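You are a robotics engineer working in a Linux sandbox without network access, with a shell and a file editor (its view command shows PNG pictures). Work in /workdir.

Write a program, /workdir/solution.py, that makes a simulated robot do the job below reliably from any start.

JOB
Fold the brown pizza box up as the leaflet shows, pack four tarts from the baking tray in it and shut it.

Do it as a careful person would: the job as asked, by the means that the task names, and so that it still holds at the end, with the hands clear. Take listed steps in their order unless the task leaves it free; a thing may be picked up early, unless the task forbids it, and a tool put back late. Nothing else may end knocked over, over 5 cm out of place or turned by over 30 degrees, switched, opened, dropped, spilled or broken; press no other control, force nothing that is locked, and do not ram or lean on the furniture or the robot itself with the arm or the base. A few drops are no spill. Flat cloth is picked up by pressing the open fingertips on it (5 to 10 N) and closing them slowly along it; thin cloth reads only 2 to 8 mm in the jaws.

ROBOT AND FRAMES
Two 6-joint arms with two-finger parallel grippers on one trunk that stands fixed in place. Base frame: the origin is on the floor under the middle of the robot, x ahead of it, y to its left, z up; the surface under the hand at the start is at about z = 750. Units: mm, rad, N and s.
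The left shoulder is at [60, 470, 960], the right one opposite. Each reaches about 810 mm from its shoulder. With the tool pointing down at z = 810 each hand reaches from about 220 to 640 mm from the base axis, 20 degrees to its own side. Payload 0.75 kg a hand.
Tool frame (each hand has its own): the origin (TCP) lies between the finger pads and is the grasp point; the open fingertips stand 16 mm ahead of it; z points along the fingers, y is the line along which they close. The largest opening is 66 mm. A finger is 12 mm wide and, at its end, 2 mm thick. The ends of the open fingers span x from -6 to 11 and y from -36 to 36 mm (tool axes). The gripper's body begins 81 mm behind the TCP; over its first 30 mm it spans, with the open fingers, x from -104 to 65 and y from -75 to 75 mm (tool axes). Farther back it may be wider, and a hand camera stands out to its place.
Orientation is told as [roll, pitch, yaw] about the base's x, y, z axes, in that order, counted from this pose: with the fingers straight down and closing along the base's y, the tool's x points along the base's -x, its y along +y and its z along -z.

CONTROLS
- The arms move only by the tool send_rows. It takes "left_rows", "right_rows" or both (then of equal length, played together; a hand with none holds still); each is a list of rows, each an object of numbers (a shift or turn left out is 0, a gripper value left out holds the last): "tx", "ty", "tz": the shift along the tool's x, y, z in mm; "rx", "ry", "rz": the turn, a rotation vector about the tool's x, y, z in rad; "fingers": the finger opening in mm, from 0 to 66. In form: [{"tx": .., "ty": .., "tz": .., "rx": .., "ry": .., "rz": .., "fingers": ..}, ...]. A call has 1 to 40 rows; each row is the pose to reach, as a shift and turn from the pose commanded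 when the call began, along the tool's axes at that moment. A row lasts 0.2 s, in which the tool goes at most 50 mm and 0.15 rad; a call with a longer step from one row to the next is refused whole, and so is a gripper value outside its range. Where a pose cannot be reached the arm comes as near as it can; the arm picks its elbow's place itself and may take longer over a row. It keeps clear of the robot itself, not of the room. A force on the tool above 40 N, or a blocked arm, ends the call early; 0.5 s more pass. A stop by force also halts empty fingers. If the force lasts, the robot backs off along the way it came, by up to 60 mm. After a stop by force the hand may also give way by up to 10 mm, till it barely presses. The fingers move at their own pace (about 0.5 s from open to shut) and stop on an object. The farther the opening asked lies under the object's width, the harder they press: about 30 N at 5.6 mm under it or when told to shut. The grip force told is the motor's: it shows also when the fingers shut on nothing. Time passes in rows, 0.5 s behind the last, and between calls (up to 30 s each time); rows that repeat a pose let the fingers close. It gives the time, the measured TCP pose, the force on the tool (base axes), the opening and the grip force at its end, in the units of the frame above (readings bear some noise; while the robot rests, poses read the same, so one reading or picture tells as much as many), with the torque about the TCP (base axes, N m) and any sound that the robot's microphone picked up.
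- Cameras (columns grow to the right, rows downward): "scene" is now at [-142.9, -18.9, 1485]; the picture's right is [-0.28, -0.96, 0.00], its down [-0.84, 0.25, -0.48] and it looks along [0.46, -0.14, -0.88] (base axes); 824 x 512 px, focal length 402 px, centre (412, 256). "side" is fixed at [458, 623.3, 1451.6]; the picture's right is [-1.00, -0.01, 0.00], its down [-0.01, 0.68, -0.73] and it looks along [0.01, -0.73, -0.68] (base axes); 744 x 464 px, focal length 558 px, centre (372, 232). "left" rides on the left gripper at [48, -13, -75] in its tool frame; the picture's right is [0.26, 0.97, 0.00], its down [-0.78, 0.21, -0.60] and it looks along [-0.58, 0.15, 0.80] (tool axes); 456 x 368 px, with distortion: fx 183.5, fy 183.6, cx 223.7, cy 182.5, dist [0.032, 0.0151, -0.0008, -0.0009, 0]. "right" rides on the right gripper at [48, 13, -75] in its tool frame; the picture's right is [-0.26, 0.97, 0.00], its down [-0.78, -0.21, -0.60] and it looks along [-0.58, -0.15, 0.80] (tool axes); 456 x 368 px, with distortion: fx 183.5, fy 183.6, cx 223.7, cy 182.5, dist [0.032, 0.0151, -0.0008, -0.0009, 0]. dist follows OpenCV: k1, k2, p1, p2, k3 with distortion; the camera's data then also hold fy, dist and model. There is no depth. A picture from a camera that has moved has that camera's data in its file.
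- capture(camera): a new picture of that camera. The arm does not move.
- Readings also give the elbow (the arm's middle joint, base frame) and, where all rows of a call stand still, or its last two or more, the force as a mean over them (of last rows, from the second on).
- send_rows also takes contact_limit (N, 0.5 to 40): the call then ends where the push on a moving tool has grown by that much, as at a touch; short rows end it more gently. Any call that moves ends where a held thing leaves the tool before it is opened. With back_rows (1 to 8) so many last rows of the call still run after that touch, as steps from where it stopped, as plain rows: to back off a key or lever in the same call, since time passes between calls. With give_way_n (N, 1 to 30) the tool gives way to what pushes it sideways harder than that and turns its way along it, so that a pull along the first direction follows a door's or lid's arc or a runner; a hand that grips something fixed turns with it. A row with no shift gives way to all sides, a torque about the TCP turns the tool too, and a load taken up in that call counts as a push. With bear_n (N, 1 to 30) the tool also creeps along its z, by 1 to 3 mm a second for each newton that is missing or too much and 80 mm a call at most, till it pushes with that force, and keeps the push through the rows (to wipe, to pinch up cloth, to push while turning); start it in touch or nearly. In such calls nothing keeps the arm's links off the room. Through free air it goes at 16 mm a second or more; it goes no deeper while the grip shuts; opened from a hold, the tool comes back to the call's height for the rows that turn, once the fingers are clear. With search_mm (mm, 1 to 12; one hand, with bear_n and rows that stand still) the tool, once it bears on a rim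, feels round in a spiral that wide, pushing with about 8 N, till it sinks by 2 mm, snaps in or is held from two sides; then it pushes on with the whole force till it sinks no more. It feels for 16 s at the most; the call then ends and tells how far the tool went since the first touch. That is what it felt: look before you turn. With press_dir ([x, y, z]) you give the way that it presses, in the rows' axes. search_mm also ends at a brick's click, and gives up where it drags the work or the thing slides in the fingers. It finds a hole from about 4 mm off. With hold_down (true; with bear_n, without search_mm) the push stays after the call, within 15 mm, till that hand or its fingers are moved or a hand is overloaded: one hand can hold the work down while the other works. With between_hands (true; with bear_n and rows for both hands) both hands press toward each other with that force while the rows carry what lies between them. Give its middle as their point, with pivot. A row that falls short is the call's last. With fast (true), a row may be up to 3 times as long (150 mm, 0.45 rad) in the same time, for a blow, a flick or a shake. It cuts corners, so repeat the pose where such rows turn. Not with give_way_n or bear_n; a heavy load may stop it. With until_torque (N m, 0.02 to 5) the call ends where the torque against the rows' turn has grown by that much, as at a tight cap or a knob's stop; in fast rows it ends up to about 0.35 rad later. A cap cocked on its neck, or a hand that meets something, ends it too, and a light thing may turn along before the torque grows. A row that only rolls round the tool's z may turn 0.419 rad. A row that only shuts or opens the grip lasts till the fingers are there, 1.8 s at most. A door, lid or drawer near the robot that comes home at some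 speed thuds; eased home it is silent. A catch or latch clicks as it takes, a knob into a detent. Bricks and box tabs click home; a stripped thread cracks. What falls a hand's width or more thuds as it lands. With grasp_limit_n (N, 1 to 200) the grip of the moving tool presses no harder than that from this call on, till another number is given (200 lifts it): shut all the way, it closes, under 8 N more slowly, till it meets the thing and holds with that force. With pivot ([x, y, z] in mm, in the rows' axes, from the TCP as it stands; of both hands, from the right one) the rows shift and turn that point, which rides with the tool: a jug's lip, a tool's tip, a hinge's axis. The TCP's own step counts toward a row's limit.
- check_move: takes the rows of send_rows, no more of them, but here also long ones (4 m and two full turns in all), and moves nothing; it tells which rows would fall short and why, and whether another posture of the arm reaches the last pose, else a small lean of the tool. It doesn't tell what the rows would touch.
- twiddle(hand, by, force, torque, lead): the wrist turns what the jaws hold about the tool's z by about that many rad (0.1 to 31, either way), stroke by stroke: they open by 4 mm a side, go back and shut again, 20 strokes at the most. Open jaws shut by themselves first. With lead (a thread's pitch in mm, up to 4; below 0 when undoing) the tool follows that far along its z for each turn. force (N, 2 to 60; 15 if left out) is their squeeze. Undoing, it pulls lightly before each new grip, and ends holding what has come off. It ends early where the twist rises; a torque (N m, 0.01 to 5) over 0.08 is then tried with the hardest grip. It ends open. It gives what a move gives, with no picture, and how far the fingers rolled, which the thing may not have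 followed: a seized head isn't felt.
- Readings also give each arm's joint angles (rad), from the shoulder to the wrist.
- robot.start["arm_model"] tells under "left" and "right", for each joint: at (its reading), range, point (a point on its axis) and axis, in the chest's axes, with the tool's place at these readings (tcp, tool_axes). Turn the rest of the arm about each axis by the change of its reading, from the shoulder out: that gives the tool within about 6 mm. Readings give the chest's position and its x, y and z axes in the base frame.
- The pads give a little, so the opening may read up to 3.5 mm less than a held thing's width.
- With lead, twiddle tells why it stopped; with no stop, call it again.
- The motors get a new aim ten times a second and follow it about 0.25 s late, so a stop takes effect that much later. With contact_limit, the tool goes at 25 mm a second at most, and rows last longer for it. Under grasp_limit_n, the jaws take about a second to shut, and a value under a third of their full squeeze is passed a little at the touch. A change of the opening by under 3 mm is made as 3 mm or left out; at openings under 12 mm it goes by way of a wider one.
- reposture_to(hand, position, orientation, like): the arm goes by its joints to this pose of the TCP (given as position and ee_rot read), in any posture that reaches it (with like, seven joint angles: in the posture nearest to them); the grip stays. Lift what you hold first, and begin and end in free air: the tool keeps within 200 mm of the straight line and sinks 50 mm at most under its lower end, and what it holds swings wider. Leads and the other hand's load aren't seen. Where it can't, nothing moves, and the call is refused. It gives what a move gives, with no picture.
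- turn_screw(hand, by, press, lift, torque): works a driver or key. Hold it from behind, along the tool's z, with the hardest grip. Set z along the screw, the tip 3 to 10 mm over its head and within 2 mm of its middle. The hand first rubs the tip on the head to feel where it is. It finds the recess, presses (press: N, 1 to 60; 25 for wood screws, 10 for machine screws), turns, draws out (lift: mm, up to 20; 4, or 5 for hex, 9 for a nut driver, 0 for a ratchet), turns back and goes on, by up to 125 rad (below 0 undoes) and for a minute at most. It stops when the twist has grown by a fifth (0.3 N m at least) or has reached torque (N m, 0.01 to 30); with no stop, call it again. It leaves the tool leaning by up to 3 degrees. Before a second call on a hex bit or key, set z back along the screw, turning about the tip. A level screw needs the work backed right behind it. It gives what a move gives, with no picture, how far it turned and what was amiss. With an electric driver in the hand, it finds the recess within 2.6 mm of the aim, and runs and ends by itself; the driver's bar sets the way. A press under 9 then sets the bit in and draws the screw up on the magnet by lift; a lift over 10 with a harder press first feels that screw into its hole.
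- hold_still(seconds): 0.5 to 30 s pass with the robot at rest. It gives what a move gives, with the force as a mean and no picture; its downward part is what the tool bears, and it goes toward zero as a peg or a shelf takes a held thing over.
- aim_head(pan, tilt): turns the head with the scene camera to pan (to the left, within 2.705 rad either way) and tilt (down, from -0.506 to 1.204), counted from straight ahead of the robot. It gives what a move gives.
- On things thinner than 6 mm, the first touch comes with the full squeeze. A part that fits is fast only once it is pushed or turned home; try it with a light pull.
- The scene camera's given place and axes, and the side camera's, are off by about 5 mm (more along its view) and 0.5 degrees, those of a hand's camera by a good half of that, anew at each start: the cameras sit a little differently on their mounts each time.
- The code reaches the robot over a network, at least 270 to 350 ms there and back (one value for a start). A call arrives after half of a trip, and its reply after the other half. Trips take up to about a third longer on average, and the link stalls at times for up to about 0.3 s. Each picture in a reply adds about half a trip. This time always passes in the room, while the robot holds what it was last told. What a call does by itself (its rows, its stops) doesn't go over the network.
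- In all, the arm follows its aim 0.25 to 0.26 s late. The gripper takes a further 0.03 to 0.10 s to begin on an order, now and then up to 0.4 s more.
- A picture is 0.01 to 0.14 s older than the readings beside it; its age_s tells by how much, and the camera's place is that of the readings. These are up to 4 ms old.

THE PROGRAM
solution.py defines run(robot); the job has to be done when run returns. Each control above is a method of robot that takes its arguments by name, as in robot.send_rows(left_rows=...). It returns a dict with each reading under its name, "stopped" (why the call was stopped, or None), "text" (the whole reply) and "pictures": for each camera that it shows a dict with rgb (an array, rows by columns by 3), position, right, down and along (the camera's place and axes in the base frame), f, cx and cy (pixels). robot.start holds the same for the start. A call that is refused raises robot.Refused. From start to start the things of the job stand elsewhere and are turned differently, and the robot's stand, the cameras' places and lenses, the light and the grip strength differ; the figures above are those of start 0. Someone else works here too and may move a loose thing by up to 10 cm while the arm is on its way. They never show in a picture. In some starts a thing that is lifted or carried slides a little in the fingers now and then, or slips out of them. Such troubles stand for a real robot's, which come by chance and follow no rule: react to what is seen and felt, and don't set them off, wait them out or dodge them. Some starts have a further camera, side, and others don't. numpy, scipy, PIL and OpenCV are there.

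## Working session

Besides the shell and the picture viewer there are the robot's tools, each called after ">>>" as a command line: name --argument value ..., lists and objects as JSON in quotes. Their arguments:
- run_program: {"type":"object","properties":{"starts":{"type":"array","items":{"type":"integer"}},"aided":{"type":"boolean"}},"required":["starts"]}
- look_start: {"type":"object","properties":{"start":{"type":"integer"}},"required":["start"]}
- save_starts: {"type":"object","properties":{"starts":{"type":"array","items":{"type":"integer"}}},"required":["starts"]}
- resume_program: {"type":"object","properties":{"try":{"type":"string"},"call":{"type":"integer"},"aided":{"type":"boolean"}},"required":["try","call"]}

Start 0 reads:
time: 0.0
left_position: [365.5, 202.2, 1012.5]
left_ee_rot: [0.01, 0.01, -0.004]
left_force: [-0.7, 0.1, 0.4]
left_ft_torque: [0.0, 0.01, 0.01]
left_width: 66.0
left_grasp_force: 0.0
left_joint angles: [0.721, 0.175, 0.0, 1.506, -0.002, 1.477, 0.716]
left_elbow: [143.1, 396.9, 1244.8]
right_position: [276.3, -81.2, 1077.9]
right_ee_rot: [-0.008, 0.008, 0.007]
right_force: [-0.1, 0.4, -0.3]
right_ft_torque: [-0.03, 0.01, -0.03]
right_width: 66.0
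right_grasp_force: 0.1
right_joint angles: [1.061, 0.325, 0.0, 1.072, 0.005, 1.759, 1.054]
right_elbow: [133.9, -336.9, 1225.0]
chest position: [0.1, 0.1, 960.1]
chest axes: [[1.0, -0.0002, 0.0], [0.0002, 1.0, 0.0], [0.0, 0.0, 1.0]]
head pan, tilt: [-0.286, 1.07]
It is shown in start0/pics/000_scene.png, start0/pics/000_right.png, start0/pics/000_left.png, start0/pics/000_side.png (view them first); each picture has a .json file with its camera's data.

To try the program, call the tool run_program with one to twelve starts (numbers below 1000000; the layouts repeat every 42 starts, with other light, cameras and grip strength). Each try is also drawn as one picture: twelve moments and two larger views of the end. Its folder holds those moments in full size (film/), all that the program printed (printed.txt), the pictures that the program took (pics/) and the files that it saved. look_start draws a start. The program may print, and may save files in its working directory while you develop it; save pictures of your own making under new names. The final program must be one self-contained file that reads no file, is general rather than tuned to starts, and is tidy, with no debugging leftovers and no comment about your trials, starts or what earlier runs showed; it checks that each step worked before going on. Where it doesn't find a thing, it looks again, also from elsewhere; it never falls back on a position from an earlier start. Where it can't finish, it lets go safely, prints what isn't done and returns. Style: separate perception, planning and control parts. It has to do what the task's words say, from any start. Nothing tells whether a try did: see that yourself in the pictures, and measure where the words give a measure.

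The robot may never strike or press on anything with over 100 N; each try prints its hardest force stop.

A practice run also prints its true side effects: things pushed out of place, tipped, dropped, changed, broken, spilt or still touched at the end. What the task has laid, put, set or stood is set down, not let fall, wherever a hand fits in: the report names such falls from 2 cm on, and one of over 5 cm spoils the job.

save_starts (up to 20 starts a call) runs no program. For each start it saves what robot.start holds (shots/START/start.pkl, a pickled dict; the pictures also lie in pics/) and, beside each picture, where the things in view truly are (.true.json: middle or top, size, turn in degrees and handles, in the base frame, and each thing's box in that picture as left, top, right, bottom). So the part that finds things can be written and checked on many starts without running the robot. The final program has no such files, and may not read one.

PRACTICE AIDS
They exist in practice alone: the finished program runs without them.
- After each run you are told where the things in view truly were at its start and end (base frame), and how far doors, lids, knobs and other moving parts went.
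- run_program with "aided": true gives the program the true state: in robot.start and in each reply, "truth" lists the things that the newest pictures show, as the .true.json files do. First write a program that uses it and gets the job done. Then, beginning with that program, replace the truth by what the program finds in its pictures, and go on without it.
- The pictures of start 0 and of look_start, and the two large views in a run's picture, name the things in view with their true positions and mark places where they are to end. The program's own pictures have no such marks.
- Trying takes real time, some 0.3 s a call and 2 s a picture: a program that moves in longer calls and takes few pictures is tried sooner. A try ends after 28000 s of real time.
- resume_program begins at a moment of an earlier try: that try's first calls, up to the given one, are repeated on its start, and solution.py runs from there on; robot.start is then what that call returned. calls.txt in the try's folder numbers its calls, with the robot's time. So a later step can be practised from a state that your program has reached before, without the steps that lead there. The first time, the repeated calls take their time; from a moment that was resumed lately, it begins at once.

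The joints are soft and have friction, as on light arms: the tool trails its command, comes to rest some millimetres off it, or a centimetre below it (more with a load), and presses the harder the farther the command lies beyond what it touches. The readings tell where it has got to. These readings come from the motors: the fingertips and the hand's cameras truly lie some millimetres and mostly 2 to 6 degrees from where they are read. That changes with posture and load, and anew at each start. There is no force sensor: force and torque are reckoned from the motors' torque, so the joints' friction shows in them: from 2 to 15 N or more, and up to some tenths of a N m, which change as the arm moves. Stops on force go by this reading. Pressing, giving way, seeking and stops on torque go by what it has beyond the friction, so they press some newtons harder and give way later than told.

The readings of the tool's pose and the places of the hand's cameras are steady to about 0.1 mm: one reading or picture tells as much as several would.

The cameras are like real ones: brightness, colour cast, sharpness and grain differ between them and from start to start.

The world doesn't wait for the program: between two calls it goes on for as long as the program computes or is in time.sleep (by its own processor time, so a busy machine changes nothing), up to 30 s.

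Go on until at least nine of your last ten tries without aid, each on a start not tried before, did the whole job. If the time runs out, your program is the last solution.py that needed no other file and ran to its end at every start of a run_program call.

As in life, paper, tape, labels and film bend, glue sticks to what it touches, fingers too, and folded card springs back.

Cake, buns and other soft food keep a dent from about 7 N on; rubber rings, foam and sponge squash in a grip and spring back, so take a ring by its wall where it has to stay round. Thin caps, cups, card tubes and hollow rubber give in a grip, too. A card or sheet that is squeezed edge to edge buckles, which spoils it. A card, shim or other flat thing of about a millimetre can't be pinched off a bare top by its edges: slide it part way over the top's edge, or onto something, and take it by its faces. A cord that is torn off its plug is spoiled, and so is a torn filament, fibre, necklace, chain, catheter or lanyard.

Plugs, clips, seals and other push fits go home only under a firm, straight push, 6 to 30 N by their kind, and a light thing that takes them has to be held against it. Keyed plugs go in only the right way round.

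```bash
cd /workdir; ls -laR . | head -60; nproc; free -g; python3 -c "import numpy, scipy, cv2, PIL; print(numpy.__version__, scipy.__version__, cv2.__version__, PIL.__version__)"; python3 --version
```

```text
.:
total 16
drwxr-xr-x  4 agent agent 4096 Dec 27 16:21 .
drwxr-xr-x 22 root  root  4096 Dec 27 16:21 ..
drwxr-xr-x  2 agent agent 4096 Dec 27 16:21 pics
drwxr-xr-x  3 agent agent 4096 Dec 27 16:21 start0

./pics:
total 8
drwxr-xr-x 2 agent agent 4096 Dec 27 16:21 .
drwxr-xr-x 4 agent agent 4096 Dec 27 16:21 ..

./start0:
total 12
drwxr-xr-x 3 agent agent 4096 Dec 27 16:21 .
drwxr-xr-x 4 agent agent 4096 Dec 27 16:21 ..
drwxr-xr-x 2 agent agent 4096 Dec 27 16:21 pics

./start0/pics:
total 1504
drwxr-xr-x 2 agent agent   4096 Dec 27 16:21 .
drwxr-xr-x 3 agent agent   4096 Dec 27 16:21 ..
-rw-r--r-- 1 agent agent    273 Jan  1  1970 000_left.json
-rw-r--r-- 1 agent agent 243005 Jan  1  1970 000_left.png
-rw-r--r-- 1 agent agent    272 Jan  1  1970 000_right.json
-rw-r--r-- 1 agent agent 232538 Jan  1  1970 000_right.png
-rw-r--r-- 1 agent agent    198 Jan  1  1970 000_scene.json
-rw-r--r-- 1 agent agent 557423 Jan  1  1970 000_scene.png
-rw-r--r-- 1 agent agent    195 Jan  1  1970 000_side.json
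-rw-r--r-- 1 agent agent 472641 Jan  1  1970 000_side.png
2
               total        used        free      shared  buff/cache   available
Mem:               3           0           3           0           0           3
Swap:              0           0           0
2.3.5 1.16.1 4.12.0 12.3.0
Python 3.13.15
```

View /workdir/start0/pics/000_scene.png

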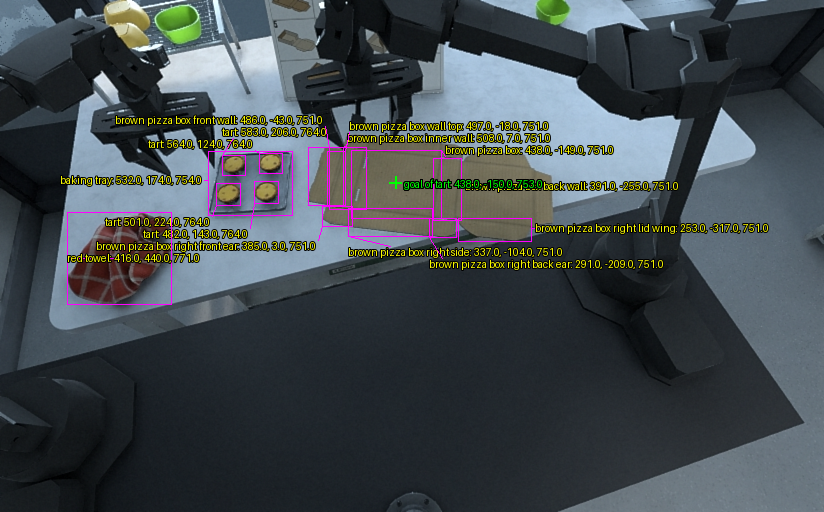

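View /workdir/start0/pics/000_side.png

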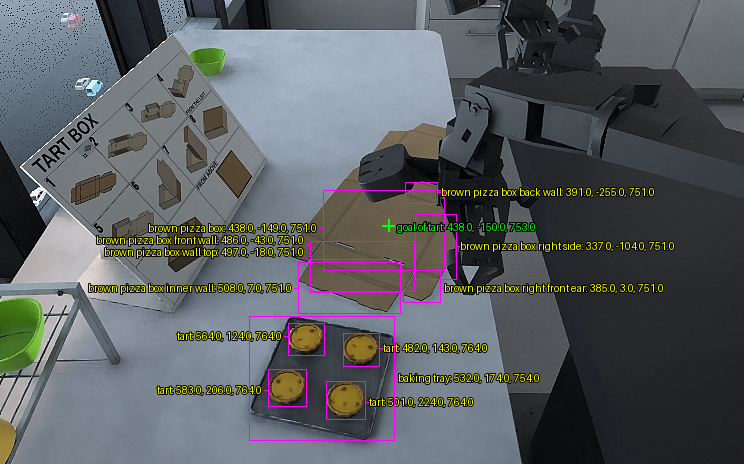

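View /workdir/start0/pics/000_left.png

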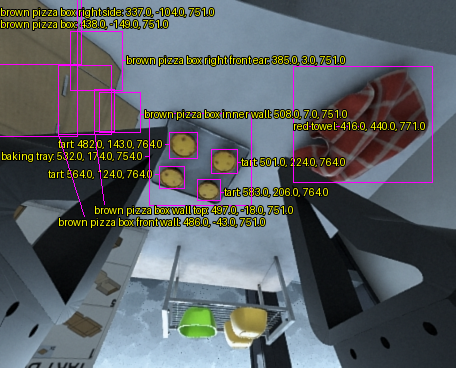

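View /workdir/start0/pics/000_right.png

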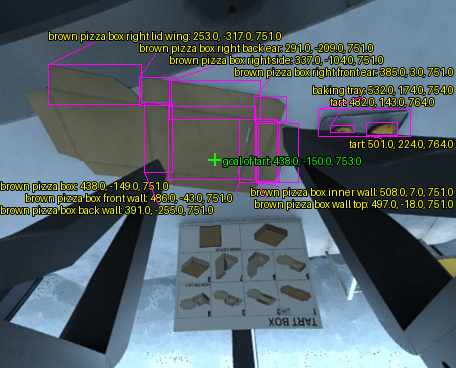

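>>> save_starts --starts '[0,1,2,3,4,5,6,7,8,9,10,11,12,13,14,15,16,17,18,19]'

```text
shots/0: start.pkl, pics/000_scene.true.json, pics/000_right.true.json, pics/000_left.true.json, pics/000_side.true.json
shots/1: start.pkl, pics/000_scene.true.json, pics/000_right.true.json, pics/000_left.true.json, pics/000_side.true.json
shots/2: start.pkl, pics/000_scene.true.json, pics/000_right.true.json, pics/000_left.true.json, pics/000_side.true.json
shots/3: start.pkl, pics/000_scene.true.json, pics/000_right.true.json, pics/000_left.true.json, pics/000_side.true.json
shots/4: start.pkl, pics/000_scene.true.json, pics/000_right.true.json, pics/000_left.true.json, pics/000_side.true.json
shots/5: start.pkl, pics/000_scene.true.json, pics/000_right.true.json, pics/000_left.true.json, pics/000_side.true.json
shots/6: start.pkl, pics/000_scene.true.json, pics/000_right.true.json, pics/000_left.true.json, pics/000_side.true.json
shots/7: start.pkl, pics/000_scene.true.json, pics/000_right.true.json, pics/000_left.true.json, pics/000_side.true.json
shots/8: start.pkl, pics/000_scene.true.json, pics/000_right.true.json, pics/000_left.true.json, pics/000_side.true.json
shots/9: start.pkl, pics/000_scene.true.json, pics/000_right.true.json, pics/000_left.true.json, pics/000_side.true.json
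shots/10: start.pkl, pics/000_scene.true.json, pics/000_right.true.json, pics/000_left.true.json, pics/000_side.true.json
shots/11: start.pkl, pics/000_scene.true.json, pics/000_right.true.json, pics/000_left.true.json, pics/000_side.true.json
shots/12: start.pkl, pics/000_scene.true.json, pics/000_right.true.json, pics/000_left.true.json, pics/000_side.true.json
shots/13: start.pkl, pics/000_scene.true.json, pics/000_right.true.json, pics/000_left.true.json, pics/000_side.true.json
shots/14: start.pkl, pics/000_scene.true.json, pics/000_right.true.json, pics/000_left.true.json, pics/000_side.true.json
shots/15: start.pkl, pics/000_scene.true.json, pics/000_right.true.json, pics/000_left.true.json, pics/000_side.true.json
shots/16: start.pkl, pics/000_scene.true.json, pics/000_right.true.json, pics/000_left.true.json, pics/000_side.true.json
shots/17: start.pkl, pics/000_scene.true.json, pics/000_right.true.json, pics/000_left.true.json, pics/000_side.true.json
shots/18: start.pkl, pics/000_scene.true.json, pics/000_right.true.json, pics/000_left.true.json, pics/000_side.true.json
shots/19: start.pkl, pics/000_scene.true.json, pics/000_right.true.json, pics/000_left.true.json, pics/000_side.true.json
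```

```bash
cd /workdir; cat start0/pics/*.json
```

```text
{"position": [318.5, 188.2, 1087.4], "right": [-0.2534, 0.9673, 0.0136], "down": [0.782, 0.1966, 0.5915], "along": [0.5695, 0.1605, -0.8061], "f": 183.5, "cx": 223.7, "cy": 182.5, "fy": 183.6, "dist": [0.032, 0.0151, -0.0008, -0.0009, 0], "model": "radial", "age_s": 0.039}{"position": [230.0, -67.9, 1151.8], "right": [0.2481, 0.9687, -0.0106], "down": [0.783, -0.194, 0.591], "along": [0.5705, -0.155, -0.8066], "f": 183.5, "cx": 223.7, "cy": 182.5, "fy": 183.6, "dist": [0.032, 0.0151, -0.0008, -0.0009, 0], "model": "radial", "age_s": 0.019}{"position": [-142.9, -18.9, 1485.0], "right": [-0.2823, -0.9593, 0.0], "down": [-0.8415, 0.2476, -0.4801], "along": [0.4606, -0.1355, -0.8772], "f": 402.2, "cx": 412.0, "cy": 256.0, "age_s": 0.041}{"position": [458.0, 623.3, 1451.6], "right": [-0.9999, -0.0132, 0.0], "down": [-0.0089, 0.679, -0.7341], "along": [0.0097, -0.7341, -0.679], "f": 558.5, "cx": 372.0, "cy": 232.0, "age_s": 0.016}
```

```bash
cd /workdir; ls -la shots/0 shots/0/pics; for c in scene side left right; do echo $c; python3 -c "
import json
d=json.load(open('shots/0/pics/000_$c.true.json'))
print(type(d))
if isinstance(d,dict):
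  for k,v in d.items(): print(k,v)
else:
  for v in d: print(v)
"; done; python3 -c "
import pickle
d=pickle.load(open('shots/0/start.pkl','rb'))
for k,v in d.items():
  if k!='pictures': print(k,':',v)
for k,v in d['pictures'].items(): print(k,{a:(b if a!='rgb' else b.shape) for a,b in v.items()})
"
```

```text
shots/0:
total 3248
drwxr-xr-x  3 agent agent    4096 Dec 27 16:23 .
drwxr-xr-x 22 agent agent    4096 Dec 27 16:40 ..
drwxr-xr-x  2 agent agent    4096 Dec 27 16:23 pics
-rw-r--r--  1 agent agent 3313434 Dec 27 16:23 start.pkl

shots/0/pics:
total 1476
drwxr-xr-x 2 agent agent   4096 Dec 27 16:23 .
drwxr-xr-x 3 agent agent   4096 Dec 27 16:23 ..
-rw-r--r-- 1 agent agent    273 Jan  1  1970 000_left.json
-rw-r--r-- 1 agent agent 231105 Jan  1  1970 000_left.png
-rw-r--r-- 1 agent agent   3266 Jan  1  1970 000_left.true.json
-rw-r--r-- 1 agent agent    272 Jan  1  1970 000_right.json
-rw-r--r-- 1 agent agent 215445 Jan  1  1970 000_right.png
-rw-r--r-- 1 agent agent   3275 Jan  1  1970 000_right.true.json
-rw-r--r-- 1 agent agent    198 Jan  1  1970 000_scene.json
-rw-r--r-- 1 agent agent 555988 Jan  1  1970 000_scene.png
-rw-r--r-- 1 agent agent   3366 Jan  1  1970 000_scene.true.json
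-rw-r--r-- 1 agent agent    195 Jan  1  1970 000_side.json
-rw-r--r-- 1 agent agent 462303 Jan  1  1970 000_side.png
-rw-r--r-- 1 agent agent   3280 Jan  1  1970 000_side.true.json
scene
<class 'dict'>
time_s 0.0
things [{'name': 'brown pizza box', 'centre': [438.0, -149.0, 751.0], 'size': [173.0, 183.0, 3.0], 'yaw': 156.0, 'tilt': 0, 'foot_top_z': [750.0, 753.0], 'box': [351, 150, 441, 218]}, {'name': 'tart', 'centre': [501.0, 224.0, 764.0], 'size': [51.0, 51.0, 20.0], 'yaw': 87.0, 'tilt': 0, 'foot_top_z': [754.0, 774.0], 'box': [216, 183, 240, 205]}, {'name': 'brown pizza box inside', 'top': [438.0, -150.0, 753.0], 'size': [146.0, 146.0], 'yaw': 156.0}, {'name': 'tart', 'centre': [564.0, 124.0, 764.0], 'size': [51.0, 51.0, 20.0], 'yaw': 37.0, 'tilt': 0, 'foot_top_z': [754.0, 774.0], 'box': [259, 153, 282, 173]}, {'name': 'tart', 'centre': [583.0, 206.0, 764.0], 'size': [51.0, 51.0, 20.0], 'yaw': 137.0, 'tilt': 0, 'foot_top_z': [754.0, 774.0], 'box': [222, 155, 245, 175]}, {'name': 'tart', 'centre': [482.0, 143.0, 764.0], 'size': [51.0, 51.0, 20.0], 'yaw': -13.0, 'tilt': 0, 'foot_top_z': [754.0, 774.0], 'box': [254, 181, 278, 203]}, {'name': 'baking tray', 'centre': [532.0, 174.0, 754.0], 'size': [170.0, 170.0, 9.0], 'yaw': -13.0, 'tilt': 0, 'foot_top_z': [750.0, 759.0], 'box': [208, 151, 292, 215]}, {'name': 'brown pizza box right front ear', 'centre': [385.0, 3.0, 751.0], 'handles': [[399.0, 23.0, 751.0]], 'moves': 'turns', 'axis': [0.91, -0.41, 0.0], 'pivot': [373.0, -23.0, 751.0], 'now': -0.0, 'shut_open': [90.0, 0.0], 'box': [322, 206, 352, 226]}, {'name': 'brown pizza box right side', 'centre': [337.0, -104.0, 751.0], 'moves': 'turns', 'axis': [0.41, 0.91, 0.0], 'pivot': [359.0, -114.0, 751.0], 'now': 0.0, 'shut_open': [90.0, 0.0], 'box': [348, 208, 432, 236]}, {'name':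 'red towel', 'centre': [416.0, 440.0, 771.0], 'corners': [[492.0, 436.0, 771.0], [369.0, 550.0, 751.0], [298.0, 442.0, 770.0], [454.0, 357.0, 751.0]], 'top_z': 813.0, 'own_corners': [[446.0, 491.0, 751.0], [460.0, 377.0, 751.0], [414.0, 402.0, 787.0], [389.0, 546.0, 751.0]], 'lies_open': 0.27, 'box': [67, 212, 171, 304]}, {'name': 'brown pizza box right back ear', 'centre': [291.0, -209.0, 751.0], 'handles': [[286.0, -229.0, 751.0]], 'moves': 'turns', 'axis': [-0.91, 0.41, 0.0], 'pivot': [301.0, -184.0, 751.0], 'now': 0.0, 'shut_open': [90.0, 0.0], 'box': [429, 218, 456, 237]}, {'name': 'brown pizza box inner wall', 'centre': [508.0, 7.0, 751.0], 'handles': [[514.0, 21.0, 751.0]], 'moves': 'turns', 'axis': [0.91, -0.41, 0.0], 'pivot': [498.0, -15.0, 751.0], 'now': 0.0, 'shut_open': [90.0, 0.0], 'box': [308, 147, 343, 205]}, {'name': 'brown pizza box wall top', 'centre': [497.0, -18.0, 751.0], 'moves': 'turns', 'axis': [0.91, -0.41, 0.0], 'pivot': [495.0, -21.0, 751.0], 'now': -0.0, 'shut_open': [90.0, 0.0], 'box': [327, 151, 345, 205]}, {'name': 'brown pizza box front wall', 'centre': [486.0, -43.0, 751.0], 'moves': 'turns', 'axis': [0.91, -0.41, 0.0], 'pivot': [476.0, -65.0, 751.0], 'now': -0.0, 'shut_open': [90.0, 0.0], 'box': [329, 147, 366, 209]}, {'name': 'brown pizza box back wall', 'centre': [391.0, -255.0, 751.0], 'moves': 'turns', 'axis': [-0.91, 0.41, 0.0], 'pivot': [401.0, -232.0, 751.0], 'now': -0.0, 'shut_open': [90.0, 0.0], 'box': [433, 158, 461, 220]}, {'name': 'brown pizza box right lid wing', 'centre': [253.0, -317.0, 751.0], 'handles': [[237.0, -322.0, 751.0]], 'moves': 'turns', 'axis': [0.41, 0.91, 0.0], 'pivot': [271.0, -322.0, 751.0], 'now': 0.0, 'shut_open': [90.0, 0.0], 'box': [458, 218, 531, 241]}]
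side
<class 'dict'>
time_s 0.0
things [{'name': 'brown pizza box', 'centre': [438.0, -149.0, 751.0], 'size': [173.0, 183.0, 3.0], 'yaw': 156.0, 'tilt': 0, 'foot_top_z': [750.0, 753.0], 'box': [323, 190, 444, 270]}, {'name': 'tart', 'centre': [501.0, 224.0, 764.0], 'size': [51.0, 51.0, 20.0], 'yaw': 87.0, 'tilt': 0, 'foot_top_z': [754.0, 774.0], 'box': [326, 381, 365, 419]}, {'name': 'brown pizza box inside', 'top': [438.0, -150.0, 753.0], 'size': [146.0, 146.0], 'yaw': 156.0}, {'name': 'tart', 'centre': [564.0, 124.0, 764.0], 'size': [51.0, 51.0, 20.0], 'yaw': 37.0, 'tilt': 0, 'foot_top_z': [754.0, 774.0], 'box': [288, 323, 324, 355]}, {'name': 'tart', 'centre': [583.0, 206.0, 764.0], 'size': [51.0, 51.0, 20.0], 'yaw': 137.0, 'tilt': 0, 'foot_top_z': [754.0, 774.0], 'box': [268, 369, 306, 406]}, {'name': 'tart', 'centre': [482.0, 143.0, 764.0], 'size': [51.0, 51.0, 20.0], 'yaw': -13.0, 'tilt': 0, 'foot_top_z': [754.0, 774.0], 'box': [343, 333, 379, 366]}, {'name': 'baking tray', 'centre': [532.0, 174.0, 754.0], 'size': [170.0, 170.0, 9.0], 'yaw': -13.0, 'tilt': 0, 'foot_top_z': [750.0, 759.0], 'box': [249, 316, 394, 440]}, {'name': 'brown pizza box right front ear', 'centre': [385.0, 3.0, 751.0], 'handles': [[399.0, 23.0, 751.0]], 'moves': 'turns', 'axis': [0.91, -0.41, 0.0], 'pivot': [373.0, -23.0, 751.0], 'now': -0.0, 'shut_open': [90.0, 0.0], 'box': [403, 270, 440, 302]}, {'name': 'brown pizza box right side', 'centre': [337.0, -104.0, 751.0], 'moves': 'turns', 'axis': [0.41, 0.91, 0.0], 'pivot': [359.0, -114.0, 751.0], 'now': 0.0, 'shut_open': [90.0, 0.0], 'box': [415, 214, 456, 279]}, {'name': 'red towel', 'centre': [416.0, 440.0, 771.0], 'corners': [[492.0, 436.0, 771.0], [369.0, 550.0, 751.0], [298.0, 442.0, 770.0], [454.0, 357.0, 751.0]], 'top_z': 813.0, 'own_corners':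 [[446.0, 491.0, 751.0], [460.0, 377.0, 751.0], [414.0, 402.0, 787.0], [389.0, 546.0, 751.0]], 'lies_open': 0.27}, {'name': 'brown pizza box right back ear', 'centre': [291.0, -209.0, 751.0], 'handles': [[286.0, -229.0, 751.0]], 'moves': 'turns', 'axis': [-0.91, 0.41, 0.0], 'pivot': [301.0, -184.0, 751.0], 'now': 0.0, 'shut_open': [90.0, 0.0]}, {'name': 'brown pizza box inner wall', 'centre': [508.0, 7.0, 751.0], 'handles': [[514.0, 21.0, 751.0]], 'moves': 'turns', 'axis': [0.91, -0.41, 0.0], 'pivot': [498.0, -15.0, 751.0], 'now': 0.0, 'shut_open': [90.0, 0.0], 'box': [298, 262, 400, 313]}, {'name': 'brown pizza box wall top', 'centre': [497.0, -18.0, 751.0], 'moves': 'turns', 'axis': [0.91, -0.41, 0.0], 'pivot': [495.0, -21.0, 751.0], 'now': -0.0, 'shut_open': [90.0, 0.0], 'box': [310, 259, 401, 292]}, {'name': 'brown pizza box front wall', 'centre': [486.0, -43.0, 751.0], 'moves': 'turns', 'axis': [0.91, -0.41, 0.0], 'pivot': [476.0, -65.0, 751.0], 'now': -0.0, 'shut_open': [90.0, 0.0], 'box': [310, 241, 414, 291]}, {'name': 'brown pizza box back wall', 'centre': [391.0, -255.0, 751.0], 'moves': 'turns', 'axis': [-0.91, 0.41, 0.0], 'pivot': [401.0, -232.0, 751.0], 'now': -0.0, 'shut_open': [90.0, 0.0], 'box': [405, 182, 437, 203]}, {'name': 'brown pizza box right lid wing', 'centre': [253.0, -317.0, 751.0], 'handles': [[237.0, -322.0, 751.0]], 'moves': 'turns', 'axis': [0.41, 0.91, 0.0], 'pivot': [271.0, -322.0, 751.0], 'now': 0.0, 'shut_open': [90.0, 0.0]}]
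left
<class 'dict'>
time_s 0.0
things [{'name': 'brown pizza box', 'centre': [438.0, -149.0, 751.0], 'size': [173.0, 183.0, 3.0], 'yaw': 156.0, 'tilt': 0, 'foot_top_z': [750.0, 753.0], 'box': [-28, -1, 77, 136]}, {'name': 'tart', 'centre': [501.0, 224.0, 764.0], 'size': [51.0, 51.0, 20.0], 'yaw': 87.0, 'tilt': 0, 'foot_top_z': [754.0, 774.0], 'box': [211, 149, 237, 173]}, {'name': 'brown pizza box inside', 'top': [438.0, -150.0, 753.0], 'size': [146.0, 146.0], 'yaw': 156.0}, {'name': 'tart', 'centre': [564.0, 124.0, 764.0], 'size': [51.0, 51.0, 20.0], 'yaw': 37.0, 'tilt': 0, 'foot_top_z': [754.0, 774.0], 'box': [159, 166, 184, 188]}, {'name': 'tart', 'centre': [583.0, 206.0, 764.0], 'size': [51.0, 51.0, 20.0], 'yaw': 137.0, 'tilt': 0, 'foot_top_z': [754.0, 774.0], 'box': [197, 179, 220, 200]}, {'name': 'tart', 'centre': [482.0, 143.0, 764.0], 'size': [51.0, 51.0, 20.0], 'yaw': -13.0, 'tilt': 0, 'foot_top_z': [754.0, 774.0], 'box': [169, 132, 197, 158]}, {'name': 'baking tray', 'centre': [532.0, 174.0, 754.0], 'size': [170.0, 170.0, 9.0], 'yaw': -13.0, 'tilt': 0, 'foot_top_z': [750.0, 759.0], 'box': [149, 113, 251, 205]}, {'name': 'brown pizza box right front ear', 'centre': [385.0, 3.0, 751.0], 'handles': [[399.0, 23.0, 751.0]], 'moves': 'turns', 'axis': [0.91, -0.41, 0.0], 'pivot': [373.0, -23.0, 751.0], 'now': -0.0, 'shut_open': [90.0, 0.0], 'box': [70, 31, 122, 90]}, {'name': 'brown pizza box right side', 'centre': [337.0, -104.0, 751.0], 'moves': 'turns', 'axis': [0.41, 0.91, 0.0], 'pivot': [359.0, -114.0, 751.0], 'now': 0.0, 'shut_open': [90.0, 0.0], 'box': [-33, -27, 81, 64]}, {'name': 'red towel', 'centre': [416.0, 440.0, 771.0], 'corners': [[492.0, 436.0, 771.0], [369.0, 550.0, 751.0], [298.0, 442.0, 770.0], [454.0, 357.0, 751.0]], 'top_z': 813.0, 'own_corners':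 [[446.0, 491.0, 751.0], [460.0, 377.0, 751.0], [414.0, 402.0, 787.0], [389.0, 546.0, 751.0]], 'lies_open': 0.27, 'box': [293, 66, 432, 182]}, {'name': 'brown pizza box right back ear', 'centre': [291.0, -209.0, 751.0], 'handles': [[286.0, -229.0, 751.0]], 'moves': 'turns', 'axis': [-0.91, 0.41, 0.0], 'pivot': [301.0, -184.0, 751.0], 'now': 0.0, 'shut_open': [90.0, 0.0]}, {'name': 'brown pizza box inner wall', 'centre': [508.0, 7.0, 751.0], 'handles': [[514.0, 21.0, 751.0]], 'moves': 'turns', 'axis': [0.91, -0.41, 0.0], 'pivot': [498.0, -15.0, 751.0], 'now': 0.0, 'shut_open': [90.0, 0.0], 'box': [99, 92, 140, 132]}, {'name': 'brown pizza box wall top', 'centre': [497.0, -18.0, 751.0], 'moves': 'turns', 'axis': [0.91, -0.41, 0.0], 'pivot': [495.0, -21.0, 751.0], 'now': -0.0, 'shut_open': [90.0, 0.0], 'box': [94, 89, 114, 131]}, {'name': 'brown pizza box front wall', 'centre': [486.0, -43.0, 751.0], 'moves': 'turns', 'axis': [0.91, -0.41, 0.0], 'pivot': [476.0, -65.0, 751.0], 'now': -0.0, 'shut_open': [90.0, 0.0], 'box': [58, 65, 111, 134]}, {'name': 'brown pizza box back wall', 'centre': [391.0, -255.0, 751.0], 'moves': 'turns', 'axis': [-0.91, 0.41, 0.0], 'pivot': [401.0, -232.0, 751.0], 'now': -0.0, 'shut_open': [90.0, 0.0]}, {'name': 'brown pizza box right lid wing', 'centre': [253.0, -317.0, 751.0], 'handles': [[237.0, -322.0, 751.0]], 'moves': 'turns', 'axis': [0.41, 0.91, 0.0], 'pivot': [271.0, -322.0, 751.0], 'now': 0.0, 'shut_open': [90.0, 0.0]}]
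right
<class 'dict'>
time_s 0.0
things [{'name': 'brown pizza box', 'centre': [438.0, -149.0, 751.0], 'size': [173.0, 183.0, 3.0], 'yaw': 156.0, 'tilt': 0, 'foot_top_z': [750.0, 753.0], 'box': [168, 106, 255, 179]}, {'name': 'tart', 'centre': [501.0, 224.0, 764.0], 'size': [51.0, 51.0, 20.0], 'yaw': 87.0, 'tilt': 0, 'foot_top_z': [754.0, 774.0], 'box': [366, 122, 397, 135]}, {'name': 'brown pizza box inside', 'top': [438.0, -150.0, 753.0], 'size': [146.0, 146.0], 'yaw': 156.0}, {'name': 'tart', 'centre': [564.0, 124.0, 764.0], 'size': [51.0, 51.0, 20.0], 'yaw': 37.0, 'tilt': 0, 'foot_top_z': [754.0, 774.0]}, {'name': 'tart', 'centre': [583.0, 206.0, 764.0], 'size': [51.0, 51.0, 20.0], 'yaw': 137.0, 'tilt': 0, 'foot_top_z': [754.0, 774.0]}, {'name': 'tart', 'centre': [482.0, 143.0, 764.0], 'size': [51.0, 51.0, 20.0], 'yaw': -13.0, 'tilt': 0, 'foot_top_z': [754.0, 774.0], 'box': [330, 125, 354, 132]}, {'name': 'baking tray', 'centre': [532.0, 174.0, 754.0], 'size': [170.0, 170.0, 9.0], 'yaw': -13.0, 'tilt': 0, 'foot_top_z': [750.0, 759.0], 'box': [318, 109, 410, 136]}, {'name': 'brown pizza box right front ear', 'centre': [385.0, 3.0, 751.0], 'handles': [[399.0, 23.0, 751.0]], 'moves': 'turns', 'axis': [0.91, -0.41, 0.0], 'pivot': [373.0, -23.0, 751.0], 'now': -0.0, 'shut_open': [90.0, 0.0], 'box': [254, 96, 286, 121]}, {'name': 'brown pizza box right side', 'centre': [337.0, -104.0, 751.0], 'moves': 'turns', 'axis': [0.41, 0.91, 0.0], 'pivot': [359.0, -114.0, 751.0], 'now': 0.0, 'shut_open': [90.0, 0.0], 'box': [169, 80, 260, 119]}, {'name': 'red towel', 'centre': [416.0, 440.0, 771.0], 'corners': [[492.0, 436.0, 771.0], [369.0, 550.0, 751.0], [298.0, 442.0, 770.0], [454.0, 357.0, 751.0]], 'top_z': 813.0, 'own_corners': [[446.0, 491.0, 751.0], [460.0, 377.0, 751.0], [414.0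, 402.0, 787.0], [389.0, 546.0, 751.0]], 'lies_open': 0.27}, {'name': 'brown pizza box right back ear', 'centre': [291.0, -209.0, 751.0], 'handles': [[286.0, -229.0, 751.0]], 'moves': 'turns', 'axis': [-0.91, 0.41, 0.0], 'pivot': [301.0, -184.0, 751.0], 'now': 0.0, 'shut_open': [90.0, 0.0], 'box': [139, 77, 171, 105]}, {'name': 'brown pizza box inner wall', 'centre': [508.0, 7.0, 751.0], 'handles': [[514.0, 21.0, 751.0]], 'moves': 'turns', 'axis': [0.91, -0.41, 0.0], 'pivot': [498.0, -15.0, 751.0], 'now': 0.0, 'shut_open': [90.0, 0.0], 'box': [258, 123, 298, 182]}, {'name': 'brown pizza box wall top', 'centre': [497.0, -18.0, 751.0], 'moves': 'turns', 'axis': [0.91, -0.41, 0.0], 'pivot': [495.0, -21.0, 751.0], 'now': -0.0, 'shut_open': [90.0, 0.0], 'box': [256, 123, 279, 181]}, {'name': 'brown pizza box front wall', 'centre': [486.0, -43.0, 751.0], 'moves': 'turns', 'axis': [0.91, -0.41, 0.0], 'pivot': [476.0, -65.0, 751.0], 'now': -0.0, 'shut_open': [90.0, 0.0], 'box': [239, 119, 277, 182]}, {'name': 'brown pizza box back wall', 'centre': [391.0, -255.0, 751.0], 'moves': 'turns', 'axis': [-0.91, 0.41, 0.0], 'pivot': [401.0, -232.0, 751.0], 'now': -0.0, 'shut_open': [90.0, 0.0], 'box': [144, 102, 172, 172]}, {'name': 'brown pizza box right lid wing', 'centre': [253.0, -317.0, 751.0], 'handles': [[237.0, -322.0, 751.0]], 'moves': 'turns', 'axis': [0.41, 0.91, 0.0], 'pivot': [271.0, -322.0, 751.0], 'now': 0.0, 'shut_open': [90.0, 0.0], 'box': [48, 64, 141, 104]}]
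stopped : None
text : time: 0.0
left_position: [365.5, 202.2, 1012.5]
left_ee_rot: [0.01, 0.01, -0.004]
left_force: [-0.7, 0.1, 0.4]
left_ft_torque: [0.0, 0.01, 0.01]
left_width: 66.0
left_grasp_force: 0.0
left_joint angles: [0.721, 0.175, 0.0, 1.506, -0.002, 1.477, 0.716]
left_elbow: [143.1, 396.9, 1244.8]
right_position: [276.3, -81.2, 1077.9]
right_ee_rot: [-0.008, 0.008, 0.007]
right_force: [-0.1, 0.4, -0.3]
right_ft_torque: [-0.03, 0.01, -0.03]
right_width: 66.0
right_grasp_force: 0.1
right_joint angles: [1.061, 0.325, 0.0, 1.072, 0.005, 1.759, 1.054]
right_elbow: [133.9, -336.9, 1225.0]
chest position: [0.1, 0.1, 960.1]
chest axes: [[1.0, -0.0002, 0.0], [0.0002, 1.0, 0.0], [0.0, 0.0, 1.0]]
head pan, tilt: [-0.286, 1.07]
time : 0.0
left_position : [365.5, 202.2, 1012.5]
left_ee_rot : [0.01, 0.01, -0.004]
left_force : [-0.7, 0.1, 0.4]
left_ft_torque : [0.0, 0.01, 0.01]
left_width : 66.0
left_grasp_force : 0.0
left_joint angles : [0.721, 0.175, 0.0, 1.506, -0.002, 1.477, 0.716]
left_elbow : [143.1, 396.9, 1244.8]
right_position : [276.3, -81.2, 1077.9]
right_ee_rot : [-0.008, 0.008, 0.007]
right_force : [-0.1, 0.4, -0.3]
right_ft_torque : [-0.03, 0.01, -0.03]
right_width : 66.0
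right_grasp_force : 0.1
right_joint angles : [1.061, 0.325, 0.0, 1.072, 0.005, 1.759, 1.054]
right_elbow : [133.9, -336.9, 1225.0]
chest position : [0.1, 0.1, 960.1]
chest axes : [[1.0, -0.0002, 0.0], [0.0002, 1.0, 0.0], [0.0, 0.0, 1.0]]
head pan, tilt : [-0.286, 1.07]
arm_model : {'left': {'at': [0.72012, 0.17488, 0.0, 1.50535, -0.00105, 1.47637, 0.71576], 'range': [[-3.05433, 3.05433], [-1.81514, 1.22173], [0.0, 0.0], [0.03491, 3.10669], [-3.05433, 3.05433], [-1.8326, 2.19911], [-3.05433, 3.05433]], 'point': [[60.0, 470.0, -48.0], [60.0, 470.0, 0.0], [60.0, 470.0, 0.0], [143.3, 396.9, 285.1], [292.8, 265.8, 263.2], [367.5, 200.2, 252.2], [366.4, 201.4, 147.5]], 'axis': [[0.0, 0.0, -1.0], [0.6594, 0.7518, 0.0], [0.0, 0.0, 0.0], [0.6594, 0.7518, 0.0], [-0.7472, 0.6555, 0.1094], [0.6595, 0.7517, 0.001], [0.0108, -0.0108, 0.9999]], 'slides': [False, False, False, False, False, False, False], 'tcp': [365.4, 202.4, 52.5], 'tool_axes': [[-0.9999, 0.0036, 0.0101], [0.0037, 0.9999, 0.0107], [-0.01, 0.0108, -0.9999]]}, 'right': {'at': [1.06133, 0.32463, 0.0, 1.07093, 0.00454, 1.75912, 1.054], 'range': [[-3.05433, 3.05433], [-1.81514, 1.22173], [0.0, 0.0], [0.03491, 3.10669], [-3.05433, 3.05433], [-1.8326, 2.19911], [-3.05433, 3.05433]], 'point': [[60.0, -470.0, -48.0], [60.0, -470.0, 0.0], [60.0, -470.0, 0.0], [134.2, -337.2, 265.3], [230.2, -165.3, 300.2], [278.3, -79.3, 317.7], [277.2, -80.3, 212.9]], 'axis': [[0.0, 0.0, 1.0], [-0.873, 0.4877, 0.0], [0.0, 0.0, 0.0], [-0.873, 0.4877, 0.0], [0.4803, 0.8596, 0.1744], [-0.8734, 0.487, 0.0045], [-0.0103, -0.0093, -0.9999]], 'slides': [False, False, False, False, False, False, False], 'tcp': [276.3, -81.2, 117.9], 'tool_axes': [[-0.9999, -0.0073, 0.0095], [-0.0073, 0.9999, -0.0092], [-0.0095, -0.0092, -0.9999]]}}
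scene {'position': array([-142.9,  -18.9, 1485. ]), 'right': array([-0.2823, -0.9593,  0.    ]), 'down': array([-0.8415,  0.2476, -0.4801]), 'along': array([ 0.4606, -0.1355, -0.8772]), 'f': 402.2, 'cx': 412.0, 'cy': 256.0, 'age_s': 0.041, 'rgb': (512, 824, 3)}
right {'position': array([ 230. ,  -67.9, 1151.8]), 'right': array([ 0.2481,  0.9687, -0.0106]), 'down': array([ 0.783, -0.194,  0.591]), 'along': array([ 0.5705, -0.155 , -0.8066]), 'f': 183.5, 'cx': 223.7, 'cy': 182.5, 'fy': 183.6, 'dist': array([ 0.032 ,  0.0151, -0.0008, -0.0009,  0.    ]), 'model': 'radial', 'age_s': 0.019, 'rgb': (368, 456, 3)}
left {'position': array([ 318.5,  188.2, 1087.4]), 'right': array([-0.2534,  0.9673,  0.0136]), 'down': array([0.782 , 0.1966, 0.5915]), 'along': array([ 0.5695,  0.1605, -0.8061]), 'f': 183.5, 'cx': 223.7, 'cy': 182.5, 'fy': 183.6, 'dist': array([ 0.032 ,  0.0151, -0.0008, -0.0009,  0.    ]), 'model': 'radial', 'age_s': 0.039, 'rgb': (368, 456, 3)}
side {'position': array([ 458. ,  623.3, 1451.6]), 'right': array([-0.9999, -0.0132,  0.    ]), 'down': array([-0.0089,  0.679 , -0.7341]), 'along': array([ 0.0097, -0.7341, -0.679 ]), 'f': 558.5, 'cx': 372.0, 'cy': 232.0, 'age_s': 0.016, 'rgb': (464, 744, 3)}
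```

View /workdir/shots/0/pics/000_scene.png

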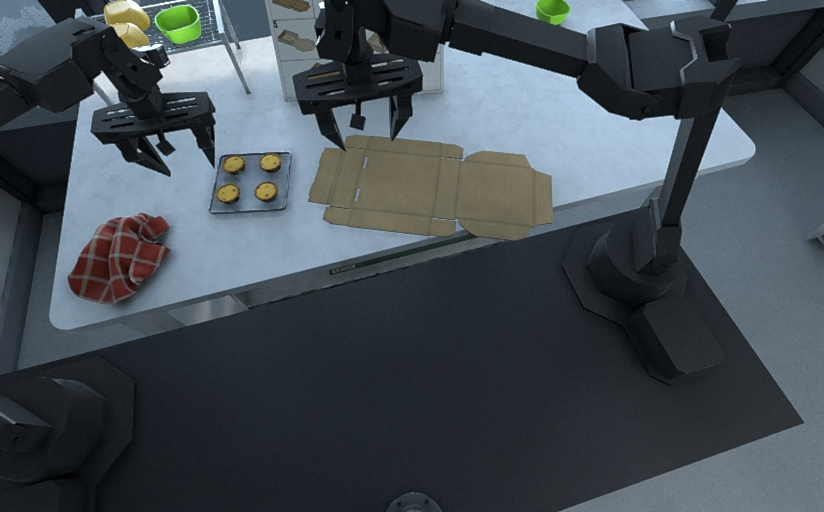

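```bash
cd /workdir; mkdir -p dev v; cat > dev/summ.py <<'E'
import json,glob,pickle,os,sys
import numpy as np
for s in sorted(int(x) for x in os.listdir('shots')):
    th={}
    tarts=set()
    for f in glob.glob(f'shots/{s}/pics/*.true.json'):
        for t in json.load(open(f))['things']:
            if t['name']=='tart': tarts.add((tuple(t['centre']),t['size'][0],t['size'][2]))
            else: th[t['name']]=t
    d=pickle.load(open(f'shots/{s}/start.pkl','rb'))
    b=th['brown pizza box']; tr=th['baking tray']
    print(s,'box',b['centre'],b['size'],b['yaw'],'in',th['brown pizza box inside']['size'][0],'tray',tr['centre'][:2],tr['size'][0],tr['yaw'],'n',len(tarts),list(tarts)[0][1:],'side' in d['pictures'],[n for n in th if 'pizza' not in n and n!='baking tray'])
E
python3 dev/summ.py
python3 -c "
from PIL import Image
ims=[Image.open(f'shots/{s}/pics/000_scene.png').resize((494,307)) for s in range(1,13)]
M=Image.new('RGB',(494*3,307*4))
for i,im in enumerate(ims): M.paste(im,(494*(i%3),307*(i//3)))
M.save('v/m.png')"
```

```text
0 box [438.0, -149.0, 751.0] [173.0, 183.0, 3.0] 156.0 in 146.0 tray [532.0, 174.0] 170.0 -13.0 n 4 (51.0, 20.0) True ['red towel']
1 box [333.0, -138.0, 751.0] [173.0, 183.0, 3.0] 173.0 in 146.0 tray [447.0, 225.0] 170.0 -6.0 n 4 (51.0, 20.0) True []
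2 box [375.0, -146.0, 751.0] [173.0, 183.0, 3.0] 164.0 in 146.0 tray [424.0, 236.0] 170.0 10.0 n 4 (51.0, 20.0) True []
3 box [511.0, -267.0, 751.0] [173.0, 183.0, 3.0] 166.0 in 146.0 tray [565.0, 100.0] 170.0 -125.0 n 4 (51.0, 20.0) True ['red towel']
4 box [426.0, -236.0, 751.0] [173.0, 183.0, 3.0] 158.0 in 146.0 tray [411.0, 84.0] 170.0 136.0 n 4 (51.0, 20.0) True []
5 box [415.0, -205.0, 751.0] [173.0, 183.0, 3.0] 157.0 in 146.0 tray [473.0, 84.0] 170.0 84.0 n 4 (51.0, 20.0) True []
6 box [366.0, -313.0, 751.0] [173.0, 183.0, 3.0] 168.0 in 146.0 tray [352.0, 10.0] 170.0 92.0 n 4 (51.0, 20.0) True []
7 box [450.0, -150.0, 751.0] [173.0, 183.0, 3.0] 143.0 in 146.0 tray [410.0, 133.0] 170.0 -178.0 n 4 (51.0, 20.0) True []
8 box [371.0, -208.0, 751.0] [173.0, 183.0, 3.0] 170.0 in 146.0 tray [442.0, 228.0] 170.0 158.0 n 4 (51.0, 20.0) True []
9 box [323.0, -152.0, 751.0] [173.0, 183.0, 3.0] -171.0 in 146.0 tray [436.0, 146.0] 170.0 16.0 n 4 (51.0, 20.0) True []
10 box [418.0, -247.0, 751.0] [173.0, 183.0, 3.0] -162.0 in 146.0 tray [536.0, 68.0] 170.0 99.0 n 4 (51.0, 20.0) True []
11 box [421.0, -241.0, 751.0] [173.0, 183.0, 3.0] 148.0 in 146.0 tray [543.0, 151.0] 170.0 -86.0 n 4 (51.0, 20.0) True []
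12 box [434.0, -283.0, 751.0] [173.0, 183.0, 3.0] 175.0 in 146.0 tray [353.0, 53.0] 170.0 -112.0 n 4 (51.0, 20.0) True []
13 box [357.0, -168.0, 751.0] [173.0, 183.0, 3.0] 160.0 in 146.0 tray [431.0, 132.0] 170.0 -109.0 n 4 (51.0, 20.0) True []
14 box [409.0, -345.0, 751.0] [173.0, 183.0, 3.0] -152.0 in 146.0 tray [379.0, 46.0] 170.0 38.0 n 4 (51.0, 20.0) True ['red towel']
15 box [439.0, -242.0, 751.0] [173.0, 183.0, 3.0] 161.0 in 146.0 tray [479.0, 66.0] 170.0 -43.0 n 4 (51.0, 20.0) True []
16 box [392.0, -313.0, 751.0] [173.0, 183.0, 3.0] -171.0 in 146.0 tray [420.0, 53.0] 170.0 87.0 n 4 (51.0, 20.0) True []
17 box [392.0, -259.0, 751.0] [173.0, 183.0, 3.0] -171.0 in 146.0 tray [431.0, 62.0] 170.0 180.0 n 4 (51.0, 20.0) True []Traceback (most recent call last):
  File "/workdir/dev/summ.py", line 11, in <module>
    b=th['brown pizza box']; tr=th['baking tray']
                                ~~^^^^^^^^^^^^^^^
KeyError: 'baking tray'
```

View /workdir/v/m.png

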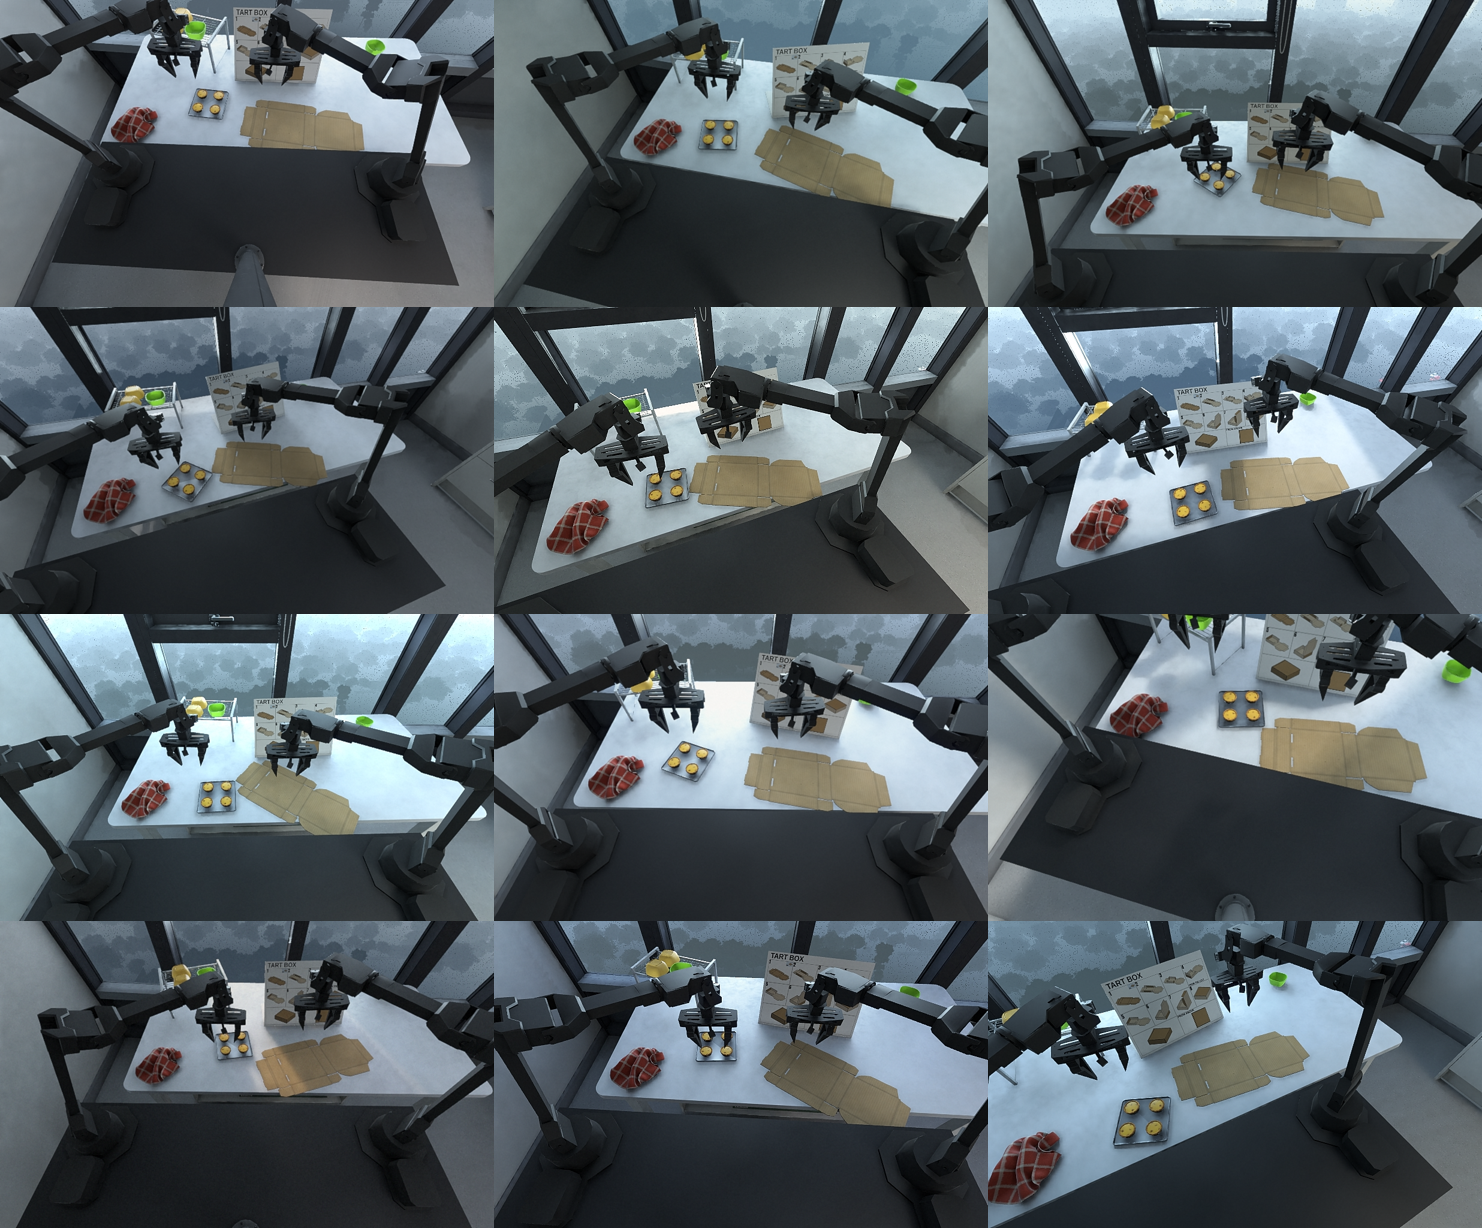

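```bash
cd /workdir; sed -i "s/tr=th\['baking tray'\]/tr=th.get('baking tray',{'centre':[0,0],'size':[0],'yaw':0})/; s/list(tarts)\[0\]\[1:\],//" dev/summ.py; python3 dev/summ.py | tail -2; python3 -c "
from PIL import Image
M=Image.new('RGB',(1500,1000))
a=Image.open('shots/12/pics/000_scene.png').crop((180,40,420,230)).resize((720,570),Image.LANCZOS)
M.paste(a,(0,0))
a=Image.open('shots/0/pics/000_side.png').crop((10,30,280,310)).resize((756,784),Image.LANCZOS)
M.paste(a,(730,0))
a=Image.open('shots/0/pics/000_right.png').crop((165,210,335,340)).rotate(180).resize((560,428),Image.LANCZOS)
M.paste(a,(0,572))
M.save('v/m.png')"
```

```text
18 box [503.0, -144.0, 751.0] [173.0, 183.0, 3.0] -171.0 in 146.0 tray [0, 0] 0 0 n 4 True ['red towel']
19 box [364.0, -155.0, 751.0] [173.0, 183.0, 3.0] 165.0 in 146.0 tray [491.0, 215.0] 170.0 -70.0 n 4 True ['red towel']
```

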